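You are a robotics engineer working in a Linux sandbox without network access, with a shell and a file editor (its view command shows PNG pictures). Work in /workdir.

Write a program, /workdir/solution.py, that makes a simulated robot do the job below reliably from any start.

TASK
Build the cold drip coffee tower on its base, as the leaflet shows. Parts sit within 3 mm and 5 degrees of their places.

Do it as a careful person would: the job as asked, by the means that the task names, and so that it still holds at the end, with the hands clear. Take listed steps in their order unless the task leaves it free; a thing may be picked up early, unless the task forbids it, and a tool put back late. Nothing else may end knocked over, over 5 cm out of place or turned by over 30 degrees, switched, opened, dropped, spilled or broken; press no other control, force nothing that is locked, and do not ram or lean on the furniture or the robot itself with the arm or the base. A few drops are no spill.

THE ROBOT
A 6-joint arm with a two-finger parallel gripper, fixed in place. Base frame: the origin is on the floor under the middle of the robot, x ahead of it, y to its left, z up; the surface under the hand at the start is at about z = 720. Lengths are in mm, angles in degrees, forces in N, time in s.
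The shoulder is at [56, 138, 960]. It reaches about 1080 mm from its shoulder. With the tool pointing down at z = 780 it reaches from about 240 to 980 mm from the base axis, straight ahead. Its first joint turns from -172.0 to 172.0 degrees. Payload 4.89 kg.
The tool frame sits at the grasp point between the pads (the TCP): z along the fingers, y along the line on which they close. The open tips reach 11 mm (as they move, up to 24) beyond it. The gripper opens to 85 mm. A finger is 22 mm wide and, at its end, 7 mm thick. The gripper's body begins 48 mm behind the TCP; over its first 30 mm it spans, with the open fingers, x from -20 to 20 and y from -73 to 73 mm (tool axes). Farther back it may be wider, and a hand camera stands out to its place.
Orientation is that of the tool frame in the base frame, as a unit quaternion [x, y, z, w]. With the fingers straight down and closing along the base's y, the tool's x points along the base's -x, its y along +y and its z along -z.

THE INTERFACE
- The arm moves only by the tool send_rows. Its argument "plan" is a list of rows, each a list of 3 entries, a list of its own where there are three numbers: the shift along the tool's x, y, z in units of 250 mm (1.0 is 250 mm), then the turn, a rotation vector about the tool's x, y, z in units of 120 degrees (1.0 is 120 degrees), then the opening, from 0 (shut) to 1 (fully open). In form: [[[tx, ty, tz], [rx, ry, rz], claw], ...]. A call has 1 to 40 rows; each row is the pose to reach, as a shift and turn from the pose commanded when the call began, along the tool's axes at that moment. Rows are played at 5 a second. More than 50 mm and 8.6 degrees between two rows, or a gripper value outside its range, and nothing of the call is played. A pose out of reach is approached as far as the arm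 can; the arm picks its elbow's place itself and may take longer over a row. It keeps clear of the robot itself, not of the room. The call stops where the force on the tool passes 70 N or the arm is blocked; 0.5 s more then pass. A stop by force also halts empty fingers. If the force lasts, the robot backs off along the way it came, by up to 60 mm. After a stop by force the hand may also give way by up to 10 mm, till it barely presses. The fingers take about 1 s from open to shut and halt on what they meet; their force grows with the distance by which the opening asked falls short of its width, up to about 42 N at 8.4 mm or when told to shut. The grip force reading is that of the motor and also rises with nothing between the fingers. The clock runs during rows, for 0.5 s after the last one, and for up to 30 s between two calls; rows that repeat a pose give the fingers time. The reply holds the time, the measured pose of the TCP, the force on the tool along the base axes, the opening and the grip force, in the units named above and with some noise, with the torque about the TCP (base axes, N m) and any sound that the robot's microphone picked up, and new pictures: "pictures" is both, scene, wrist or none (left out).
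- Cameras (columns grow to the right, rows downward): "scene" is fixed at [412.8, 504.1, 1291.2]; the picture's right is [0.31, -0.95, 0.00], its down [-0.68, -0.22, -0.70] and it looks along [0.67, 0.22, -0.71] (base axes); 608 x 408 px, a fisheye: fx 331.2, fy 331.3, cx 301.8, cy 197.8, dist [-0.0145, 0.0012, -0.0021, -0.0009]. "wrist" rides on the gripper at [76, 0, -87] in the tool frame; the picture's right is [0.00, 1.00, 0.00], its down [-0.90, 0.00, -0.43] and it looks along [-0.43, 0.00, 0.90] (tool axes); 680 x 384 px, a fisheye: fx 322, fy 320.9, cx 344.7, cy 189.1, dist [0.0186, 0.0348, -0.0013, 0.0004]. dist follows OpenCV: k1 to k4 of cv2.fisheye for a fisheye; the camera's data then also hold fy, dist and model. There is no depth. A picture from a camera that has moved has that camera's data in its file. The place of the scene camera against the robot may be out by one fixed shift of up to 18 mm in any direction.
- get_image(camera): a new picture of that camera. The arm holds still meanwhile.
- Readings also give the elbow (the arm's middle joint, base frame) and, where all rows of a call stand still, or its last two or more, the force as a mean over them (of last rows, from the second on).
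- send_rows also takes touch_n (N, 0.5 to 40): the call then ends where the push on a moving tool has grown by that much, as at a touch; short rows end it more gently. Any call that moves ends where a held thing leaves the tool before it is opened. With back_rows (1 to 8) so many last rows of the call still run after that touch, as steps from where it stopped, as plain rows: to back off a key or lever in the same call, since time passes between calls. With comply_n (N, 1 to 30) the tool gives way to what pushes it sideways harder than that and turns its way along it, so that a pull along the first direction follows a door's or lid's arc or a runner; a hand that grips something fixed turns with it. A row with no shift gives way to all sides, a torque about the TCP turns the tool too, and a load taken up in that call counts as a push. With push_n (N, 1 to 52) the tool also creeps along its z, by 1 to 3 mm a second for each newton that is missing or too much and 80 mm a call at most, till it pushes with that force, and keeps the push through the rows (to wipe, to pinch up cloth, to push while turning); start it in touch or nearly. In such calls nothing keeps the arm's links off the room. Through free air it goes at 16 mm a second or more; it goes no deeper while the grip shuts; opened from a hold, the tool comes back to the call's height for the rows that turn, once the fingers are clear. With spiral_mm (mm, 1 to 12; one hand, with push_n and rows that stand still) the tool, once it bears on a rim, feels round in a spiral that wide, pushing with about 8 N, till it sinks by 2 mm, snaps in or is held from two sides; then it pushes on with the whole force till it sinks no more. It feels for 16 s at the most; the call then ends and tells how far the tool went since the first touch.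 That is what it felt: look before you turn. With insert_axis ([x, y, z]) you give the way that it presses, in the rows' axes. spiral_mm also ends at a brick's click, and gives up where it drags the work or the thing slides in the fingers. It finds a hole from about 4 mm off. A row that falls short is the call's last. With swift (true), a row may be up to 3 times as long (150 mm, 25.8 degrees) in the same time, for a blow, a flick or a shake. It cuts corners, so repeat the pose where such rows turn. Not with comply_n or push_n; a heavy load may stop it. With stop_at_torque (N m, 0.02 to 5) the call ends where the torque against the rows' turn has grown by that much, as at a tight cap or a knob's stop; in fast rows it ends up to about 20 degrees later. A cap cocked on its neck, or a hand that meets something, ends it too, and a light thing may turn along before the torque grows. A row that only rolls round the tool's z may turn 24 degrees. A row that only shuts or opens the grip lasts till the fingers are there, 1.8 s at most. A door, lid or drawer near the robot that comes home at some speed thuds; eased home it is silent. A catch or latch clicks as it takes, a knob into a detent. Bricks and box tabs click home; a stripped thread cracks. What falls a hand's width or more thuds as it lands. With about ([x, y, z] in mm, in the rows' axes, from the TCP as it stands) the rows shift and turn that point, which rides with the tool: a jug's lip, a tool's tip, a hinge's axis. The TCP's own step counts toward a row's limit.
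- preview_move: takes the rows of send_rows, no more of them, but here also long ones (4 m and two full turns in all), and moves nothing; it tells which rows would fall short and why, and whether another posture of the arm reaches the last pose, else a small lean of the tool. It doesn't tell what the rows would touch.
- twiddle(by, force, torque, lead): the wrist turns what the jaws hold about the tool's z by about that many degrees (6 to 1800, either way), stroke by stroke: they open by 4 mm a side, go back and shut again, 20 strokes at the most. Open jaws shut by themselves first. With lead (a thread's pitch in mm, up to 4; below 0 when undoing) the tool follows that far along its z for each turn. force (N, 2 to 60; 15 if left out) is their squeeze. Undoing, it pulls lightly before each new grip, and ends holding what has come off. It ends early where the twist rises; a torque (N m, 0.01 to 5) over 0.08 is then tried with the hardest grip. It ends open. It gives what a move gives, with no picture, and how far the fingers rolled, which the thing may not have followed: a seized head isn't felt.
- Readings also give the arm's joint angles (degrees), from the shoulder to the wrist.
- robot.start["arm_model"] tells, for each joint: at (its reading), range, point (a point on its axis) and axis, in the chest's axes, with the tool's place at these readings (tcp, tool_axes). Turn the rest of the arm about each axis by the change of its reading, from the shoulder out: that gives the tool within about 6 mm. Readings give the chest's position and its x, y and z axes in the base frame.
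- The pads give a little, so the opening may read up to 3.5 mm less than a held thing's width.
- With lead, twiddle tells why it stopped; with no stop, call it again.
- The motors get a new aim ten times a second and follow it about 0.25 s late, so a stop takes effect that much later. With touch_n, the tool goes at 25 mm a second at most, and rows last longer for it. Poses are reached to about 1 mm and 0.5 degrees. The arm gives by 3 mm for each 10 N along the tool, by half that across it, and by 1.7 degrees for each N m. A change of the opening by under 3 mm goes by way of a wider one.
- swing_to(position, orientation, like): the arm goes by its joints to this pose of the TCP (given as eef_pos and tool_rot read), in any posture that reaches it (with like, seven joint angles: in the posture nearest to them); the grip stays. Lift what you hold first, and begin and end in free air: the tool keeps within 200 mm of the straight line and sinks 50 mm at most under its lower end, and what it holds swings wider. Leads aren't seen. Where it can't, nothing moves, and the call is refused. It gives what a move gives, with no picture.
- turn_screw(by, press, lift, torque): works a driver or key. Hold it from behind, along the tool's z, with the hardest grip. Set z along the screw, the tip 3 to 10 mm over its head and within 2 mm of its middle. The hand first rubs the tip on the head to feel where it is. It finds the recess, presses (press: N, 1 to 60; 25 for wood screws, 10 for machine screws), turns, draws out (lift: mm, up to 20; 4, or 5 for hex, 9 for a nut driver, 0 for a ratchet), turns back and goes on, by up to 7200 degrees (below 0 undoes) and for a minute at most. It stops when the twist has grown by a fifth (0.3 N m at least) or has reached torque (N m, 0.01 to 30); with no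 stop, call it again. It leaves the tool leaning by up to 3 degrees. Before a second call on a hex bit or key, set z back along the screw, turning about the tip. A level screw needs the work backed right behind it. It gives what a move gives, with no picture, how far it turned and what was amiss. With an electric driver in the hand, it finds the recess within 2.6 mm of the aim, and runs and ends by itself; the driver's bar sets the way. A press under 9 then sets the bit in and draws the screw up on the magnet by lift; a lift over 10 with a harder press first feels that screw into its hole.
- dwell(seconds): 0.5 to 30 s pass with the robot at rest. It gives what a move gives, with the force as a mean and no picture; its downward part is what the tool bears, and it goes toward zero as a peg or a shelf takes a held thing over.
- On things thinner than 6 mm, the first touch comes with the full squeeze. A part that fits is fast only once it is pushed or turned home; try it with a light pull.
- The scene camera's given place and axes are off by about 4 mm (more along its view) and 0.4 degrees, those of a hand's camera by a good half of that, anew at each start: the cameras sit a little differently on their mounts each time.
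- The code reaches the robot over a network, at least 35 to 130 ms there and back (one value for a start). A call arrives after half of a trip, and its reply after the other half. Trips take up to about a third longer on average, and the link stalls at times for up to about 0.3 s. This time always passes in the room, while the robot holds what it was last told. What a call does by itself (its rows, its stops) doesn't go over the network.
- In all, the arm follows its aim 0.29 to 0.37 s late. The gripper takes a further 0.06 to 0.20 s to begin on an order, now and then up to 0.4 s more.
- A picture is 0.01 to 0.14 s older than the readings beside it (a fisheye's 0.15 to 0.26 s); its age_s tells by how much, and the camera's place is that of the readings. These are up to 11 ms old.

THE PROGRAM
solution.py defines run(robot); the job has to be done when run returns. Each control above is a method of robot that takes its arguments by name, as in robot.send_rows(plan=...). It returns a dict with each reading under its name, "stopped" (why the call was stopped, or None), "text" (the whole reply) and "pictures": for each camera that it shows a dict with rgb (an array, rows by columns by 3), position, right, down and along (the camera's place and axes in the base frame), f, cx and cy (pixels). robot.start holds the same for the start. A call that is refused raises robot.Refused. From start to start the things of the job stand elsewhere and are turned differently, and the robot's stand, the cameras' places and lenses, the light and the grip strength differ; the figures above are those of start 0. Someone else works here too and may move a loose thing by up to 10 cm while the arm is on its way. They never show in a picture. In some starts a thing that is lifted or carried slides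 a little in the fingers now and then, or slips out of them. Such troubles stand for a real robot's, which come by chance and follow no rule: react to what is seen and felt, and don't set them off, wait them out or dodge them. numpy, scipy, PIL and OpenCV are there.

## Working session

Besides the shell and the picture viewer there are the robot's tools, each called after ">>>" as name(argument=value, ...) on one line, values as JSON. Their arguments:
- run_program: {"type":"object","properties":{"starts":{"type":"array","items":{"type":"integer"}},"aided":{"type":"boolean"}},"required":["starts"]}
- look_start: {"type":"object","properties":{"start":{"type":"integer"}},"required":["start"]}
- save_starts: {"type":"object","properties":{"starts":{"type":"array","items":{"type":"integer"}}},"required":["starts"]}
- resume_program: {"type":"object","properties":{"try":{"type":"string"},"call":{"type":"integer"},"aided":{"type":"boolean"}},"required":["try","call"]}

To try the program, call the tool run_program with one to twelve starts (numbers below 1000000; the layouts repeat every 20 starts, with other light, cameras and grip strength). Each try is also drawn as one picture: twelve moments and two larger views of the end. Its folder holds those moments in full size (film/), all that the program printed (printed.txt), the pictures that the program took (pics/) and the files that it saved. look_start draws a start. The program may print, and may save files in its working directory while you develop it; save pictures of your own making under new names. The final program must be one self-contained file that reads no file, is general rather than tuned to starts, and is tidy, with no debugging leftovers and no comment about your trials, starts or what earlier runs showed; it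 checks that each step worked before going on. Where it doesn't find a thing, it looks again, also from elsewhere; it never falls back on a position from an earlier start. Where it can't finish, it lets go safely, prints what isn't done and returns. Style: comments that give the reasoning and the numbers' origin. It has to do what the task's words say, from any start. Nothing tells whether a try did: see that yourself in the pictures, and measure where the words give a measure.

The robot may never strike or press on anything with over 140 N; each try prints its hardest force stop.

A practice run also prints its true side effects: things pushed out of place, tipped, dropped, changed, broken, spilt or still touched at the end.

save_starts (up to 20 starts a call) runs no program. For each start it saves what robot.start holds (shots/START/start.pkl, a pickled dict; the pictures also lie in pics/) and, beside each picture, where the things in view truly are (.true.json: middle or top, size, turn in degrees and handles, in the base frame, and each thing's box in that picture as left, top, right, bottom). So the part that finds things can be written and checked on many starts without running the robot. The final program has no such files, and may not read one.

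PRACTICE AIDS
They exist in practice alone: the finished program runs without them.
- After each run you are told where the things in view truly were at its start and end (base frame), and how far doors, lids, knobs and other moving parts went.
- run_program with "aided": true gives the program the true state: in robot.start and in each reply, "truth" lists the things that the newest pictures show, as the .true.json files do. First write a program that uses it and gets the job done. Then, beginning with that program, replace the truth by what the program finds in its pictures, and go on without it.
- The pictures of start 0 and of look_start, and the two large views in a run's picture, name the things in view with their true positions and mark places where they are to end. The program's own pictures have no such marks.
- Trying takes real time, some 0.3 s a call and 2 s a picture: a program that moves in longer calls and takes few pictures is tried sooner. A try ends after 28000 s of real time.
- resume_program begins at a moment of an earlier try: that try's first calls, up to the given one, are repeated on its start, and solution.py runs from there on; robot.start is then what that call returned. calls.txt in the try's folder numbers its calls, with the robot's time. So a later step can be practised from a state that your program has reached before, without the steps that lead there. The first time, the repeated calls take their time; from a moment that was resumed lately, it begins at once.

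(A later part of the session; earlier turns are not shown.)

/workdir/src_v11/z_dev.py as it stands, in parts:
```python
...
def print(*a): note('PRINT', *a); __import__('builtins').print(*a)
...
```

View /workdir/v/b.png

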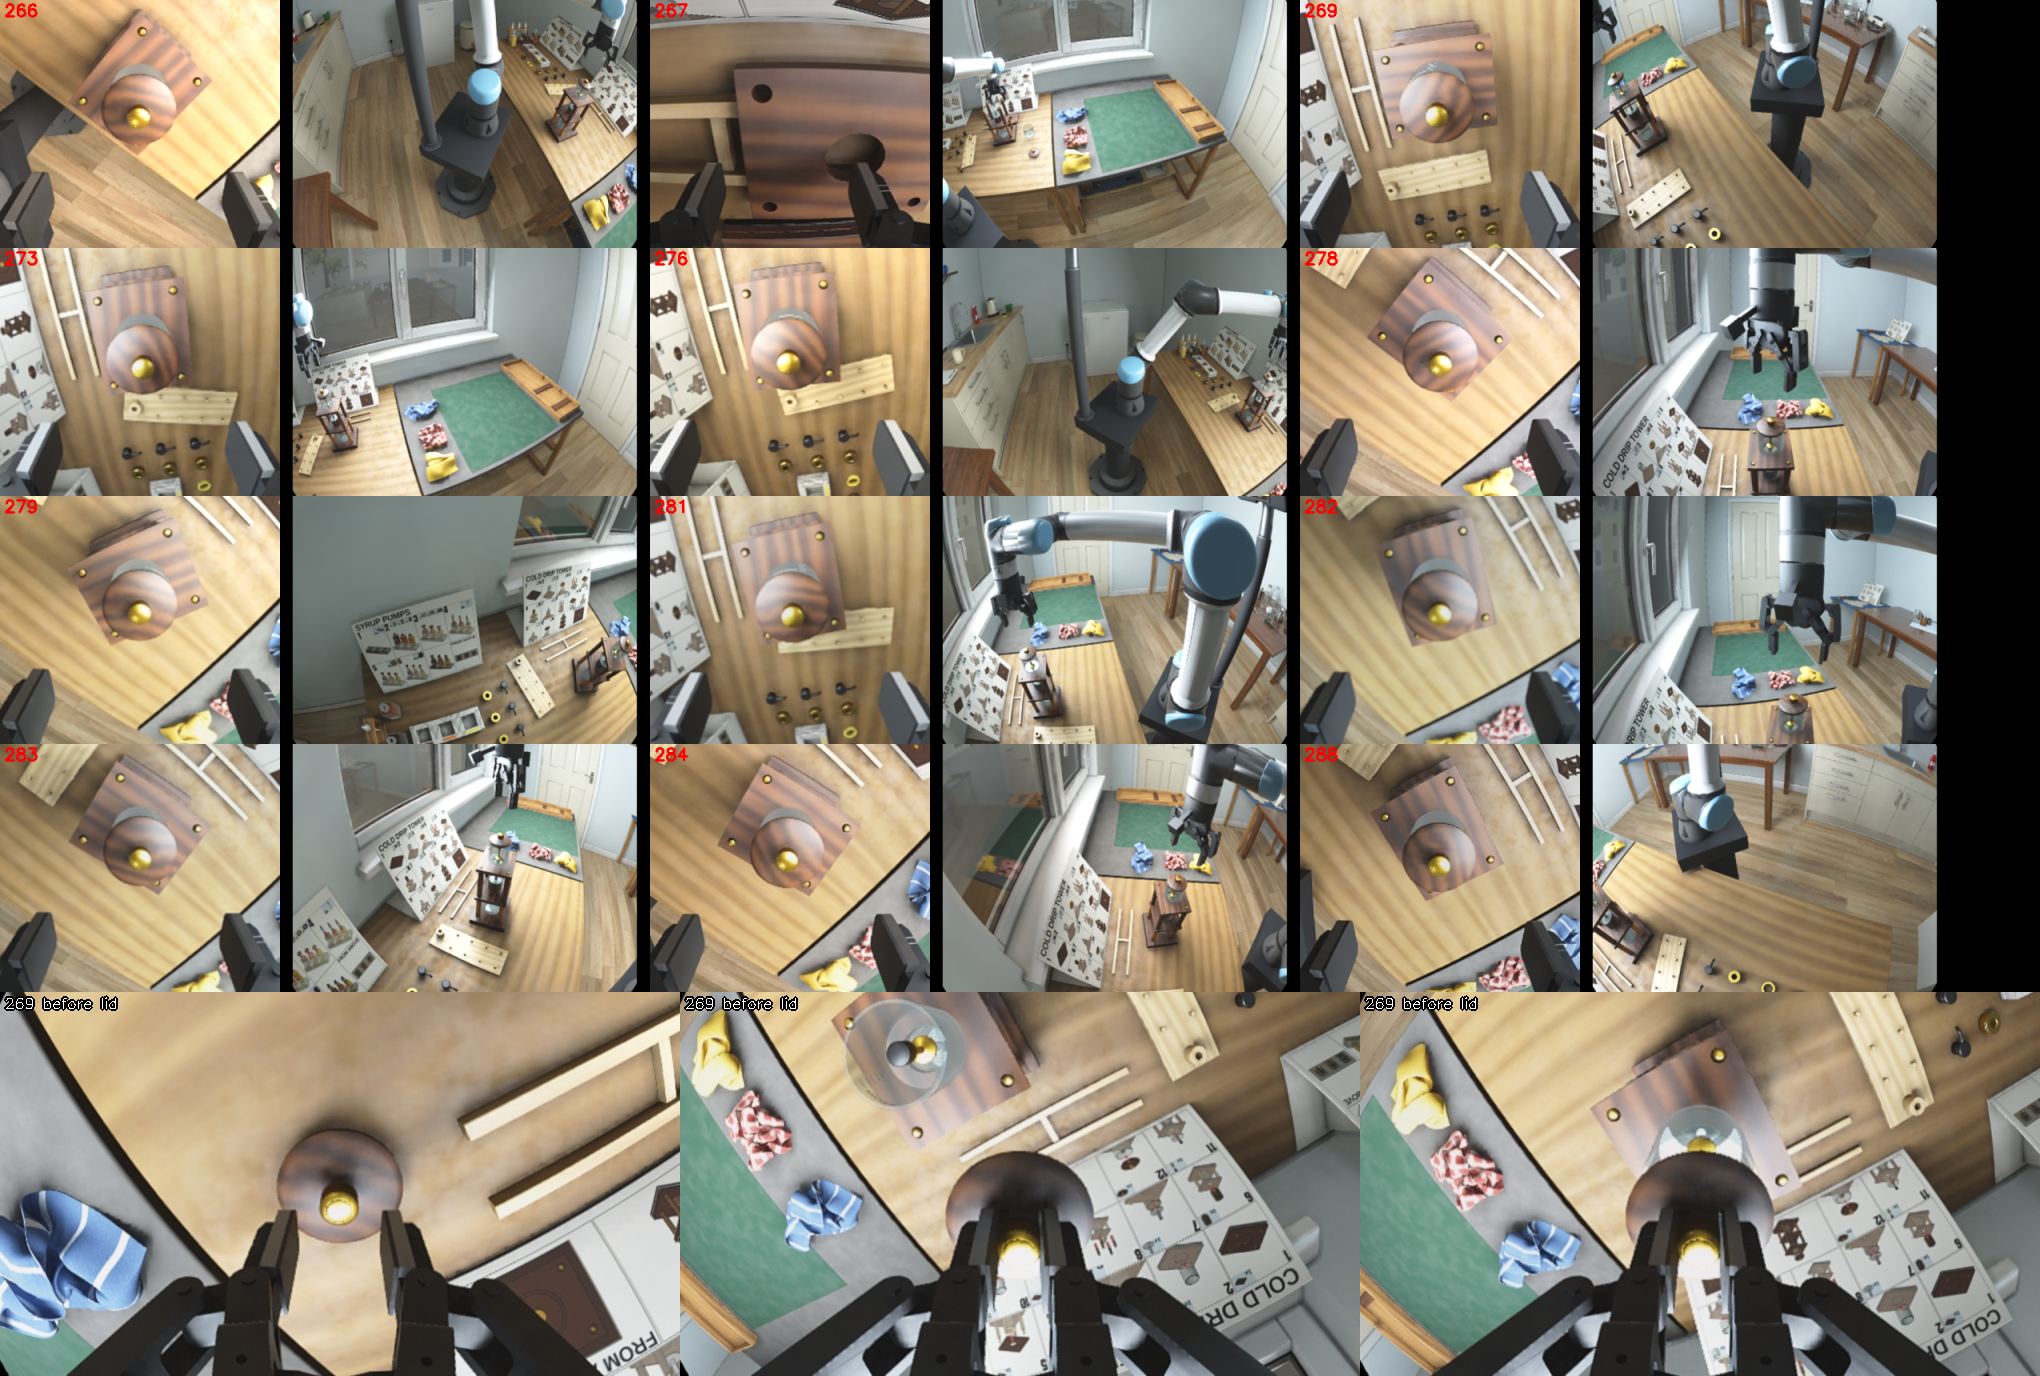

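>>> run_program(starts=[287,304,275])

```text
start 287: the program ran to its end; ended at 1275 s after 658 calls; force stops 0; side effects: none; picture: runs/036_start287/film.png
truly, at the start (base frame, mm): tower base middle [536.0, 287.0, 737.0], turned -41.0 degrees; pale post middle [220.0, 356.0, 786.0], turned -35.0 degrees; pale post middle [292.0, 369.0, 786.0], turned -35.0 degrees; pale post middle [279.0, 441.0, 786.0], turned -35.0 degrees; pale post middle [351.0, 454.0, 786.0], turned -35.0 degrees; holed deck middle [533.0, 489.0, 737.0], turned -44.0 degrees; dark post middle [263.0, 326.0, 786.0], turned -35.0 degrees; dark post middle [249.0, 399.0, 786.0], turned -35.0 degrees; dark post middle [322.0, 412.0, 786.0], turned -35.0 degrees; dark post middle [309.0, 484.0, 786.0], turned -35.0 degrees; holed deck middle [645.0, 380.0, 737.0], turned -44.0 degrees; catch glass middle [701.0, 62.0, 753.0], turned -17.0 degrees; cork ring middle [741.0, 279.0, 727.0], turned -152.0 degrees; coffee chamber middle [463.0, 134.0, 758.0], turned -2.0 degrees; drip spreader middle [338.0, 197.0, 740.0], turned 132.0 degrees; water reservoir middle [634.0, 140.0, 757.0], turned 30.0 degrees
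truly, at the end (base frame, mm): tower base middle [536.0, 287.0, 737.0], turned -41.0 degrees; pale post middle [472.0, 290.0, 797.0], turned -30.0 degrees; pale post middle [525.0, 351.0, 797.0], turned -30.0 degrees; holed deck middle [536.0, 288.0, 834.0], turned 139.0 degrees; dark post middle [471.0, 290.0, 896.0], turned -60.0 degrees; dark post middle [548.0, 224.0, 896.0], turned -60.0 degrees; dark post middle [525.0, 351.0, 895.0], turned -45.0 degrees; dark post middle [600.0, 285.0, 895.0], turned -75.0 degrees; holed deck middle [536.0, 287.0, 944.0], turned -41.0 degrees; catch glass middle [537.0, 287.0, 767.0], turned -1.0 degrees; coffee chamber middle [537.0, 288.0, 863.0], turned -37.0 degrees; drip spreader middle [536.0, 288.0, 894.0], turned 133.0 degrees; water reservoir middle [536.0, 287.0, 974.0], turned 45.0 degrees; drip valve middle [536.0, 288.0, 966.0], turned 116.0 degrees; walnut lid middle [536.0, 287.0, 1019.0], turned -6.0 degrees; shelf rest middle [589.0, 434.0, 726.0], turned -44.0 degrees
pale post: it slipped out of the fingers; trying again
coffee chamber: it slipped out of the fingers; trying again
The tower is built.

start 304: the program ran to its end; ended at 867 s after 506 calls; force stops 0; side effects: none; picture: runs/036_start304/film.png
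truly, at the start (base frame, mm): tower base middle [558.0, 256.0, 737.0], turned -36.0 degrees; pale post middle [283.0, 430.0, 786.0], turned -42.0 degrees; pale post middle [356.0, 434.0, 786.0], turned -42.0 degrees; pale post middle [352.0, 508.0, 786.0], turned -42.0 degrees; pale post middle [425.0, 512.0, 786.0], turned -42.0 degrees; holed deck middle [571.0, 458.0, 737.0], turned -46.0 degrees; dark post middle [321.0, 395.0, 786.0], turned -42.0 degrees; dark post middle [317.0, 469.0, 786.0], turned -42.0 degrees; dark post middle [391.0, 473.0, 786.0], turned -42.0 degrees; dark post middle [387.0, 546.0, 786.0], turned -42.0 degrees; holed deck middle [679.0, 346.0, 737.0], turned -46.0 degrees; catch glass middle [421.0, 315.0, 753.0], turned -74.0 degrees; cork ring middle [663.0, 173.0, 727.0], turned -47.0 degrees; coffee chamber middle [587.0, 92.0, 758.0], turned -169.0 degrees; drip spreader middle [449.0, 420.0, 740.0], turned -42.0 degrees; water reservoir middle [772.0, 206.0, 757.0], turned 82.0 degrees
truly, at the end (base frame, mm): tower base middle [559.0, 256.0, 737.0], turned -36.0 degrees; pale post middle [542.0, 318.0, 797.0], turned -30.0 degrees; pale post middle [495.0, 253.0, 797.0], turned -30.0 degrees; holed deck middle [559.0, 255.0, 834.0], turned 144.0 degrees; dark post middle [575.0, 194.0, 895.0], turned -75.0 degrees; dark post middle [494.0, 253.0, 895.0], turned -75.0 degrees; dark post middle [623.0, 258.0, 895.0], turned -75.0 degrees; dark post middle [542.0, 318.0, 895.0], turned -75.0 degrees; holed deck middle [558.0, 256.0, 944.0], turned 144.0 degrees; catch glass middle [559.0, 256.0, 767.0], turned -89.0 degrees; coffee chamber middle [559.0, 255.0, 863.0], turned -153.0 degrees; drip spreader middle [559.0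, 255.0, 894.0], turned -42.0 degrees; water reservoir middle [559.0, 256.0, 974.0], turned 97.0 degrees; drip valve middle [558.0, 256.0, 966.0], turned 95.0 degrees; walnut lid middle [558.0, 255.0, 1019.0], turned 161.0 degrees; shelf rest middle [625.0, 402.0, 726.0], turned -46.0 degrees
The tower is built.

start 275: the program ran to its end; ended at 1026 s after 621 calls; force stops 0; side effects: none; picture: runs/036_start275/film.png
truly, at the start (base frame, mm): tower base middle [764.0, 273.0, 737.0], turned 147.0 degrees; pale post middle [514.0, 453.0, 786.0], turned -47.0 degrees; pale post middle [587.0, 451.0, 786.0], turned -47.0 degrees; pale post middle [590.0, 524.0, 786.0], turned -47.0 degrees; pale post middle [663.0, 522.0, 786.0], turned -47.0 degrees; holed deck middle [793.0, 451.0, 737.0], turned -45.0 degrees; dark post middle [549.0, 415.0, 786.0], turned -47.0 degrees; dark post middle [552.0, 489.0, 786.0], turned -47.0 degrees; dark post middle [625.0, 486.0, 786.0], turned -47.0 degrees; dark post middle [628.0, 560.0, 786.0], turned -47.0 degrees; holed deck middle [904.0, 341.0, 737.0], turned -45.0 degrees; catch glass middle [566.0, 254.0, 753.0], turned -154.0 degrees; cork ring middle [803.0, 46.0, 727.0], turned -173.0 degrees; coffee chamber middle [462.0, 314.0, 758.0], turned -69.0 degrees; drip spreader middle [658.0, 396.0, 740.0], turned -89.0 degrees; water reservoir middle [673.0, 112.0, 757.0], turned -147.0 degrees
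truly, at the end (base frame, mm): tower base middle [764.0, 273.0, 737.0], turned 147.0 degrees; pale post middle [744.0, 334.0, 797.0], turned -38.0 degrees; pale post middle [700.0, 267.0, 797.0], turned -15.0 degrees; holed deck middle [764.0, 273.0, 944.0], turned -34.0 degrees; dark post middle [700.0, 267.0, 895.0], turned -60.0 degrees; dark post middle [827.0, 279.0, 895.0], turned -60.0 degrees; dark post middle [744.0, 333.0, 895.0], turned -61.0 degrees; holed deck middle [764.0, 273.0, 834.0], turned -33.0 degrees; catch glass middle [765.0, 272.0, 767.0], turned -154.0 degrees; coffee chamber middle [764.0, 273.0, 863.0], turned -85.0 degrees; drip spreader middle [763.0, 273.0, 894.0], turned -104.0 degrees; water reservoir middle [763.0, 273.0, 974.0], turned -132.0 degrees; drip valve middle [764.0, 273.0, 966.0], turned 71.0 degrees; walnut lid middle [763.0, 273.0, 1019.0], turned -125.0 degrees; shelf rest middle [849.0, 396.0, 726.0], turned -45.0 degrees; tower leaflet middle [963.0, 510.0, 853.0], turned -45.0 degrees
pale post: it slipped out of the fingers; trying again
The tower is built.
```

```bash
cd /workdir && cmp solution.py $(find . -name final_f.py | head -1) && echo same && python3 -c "import ast;ast.parse(open('solution.py').read());print('parses')"
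```

```text
same
parses
```

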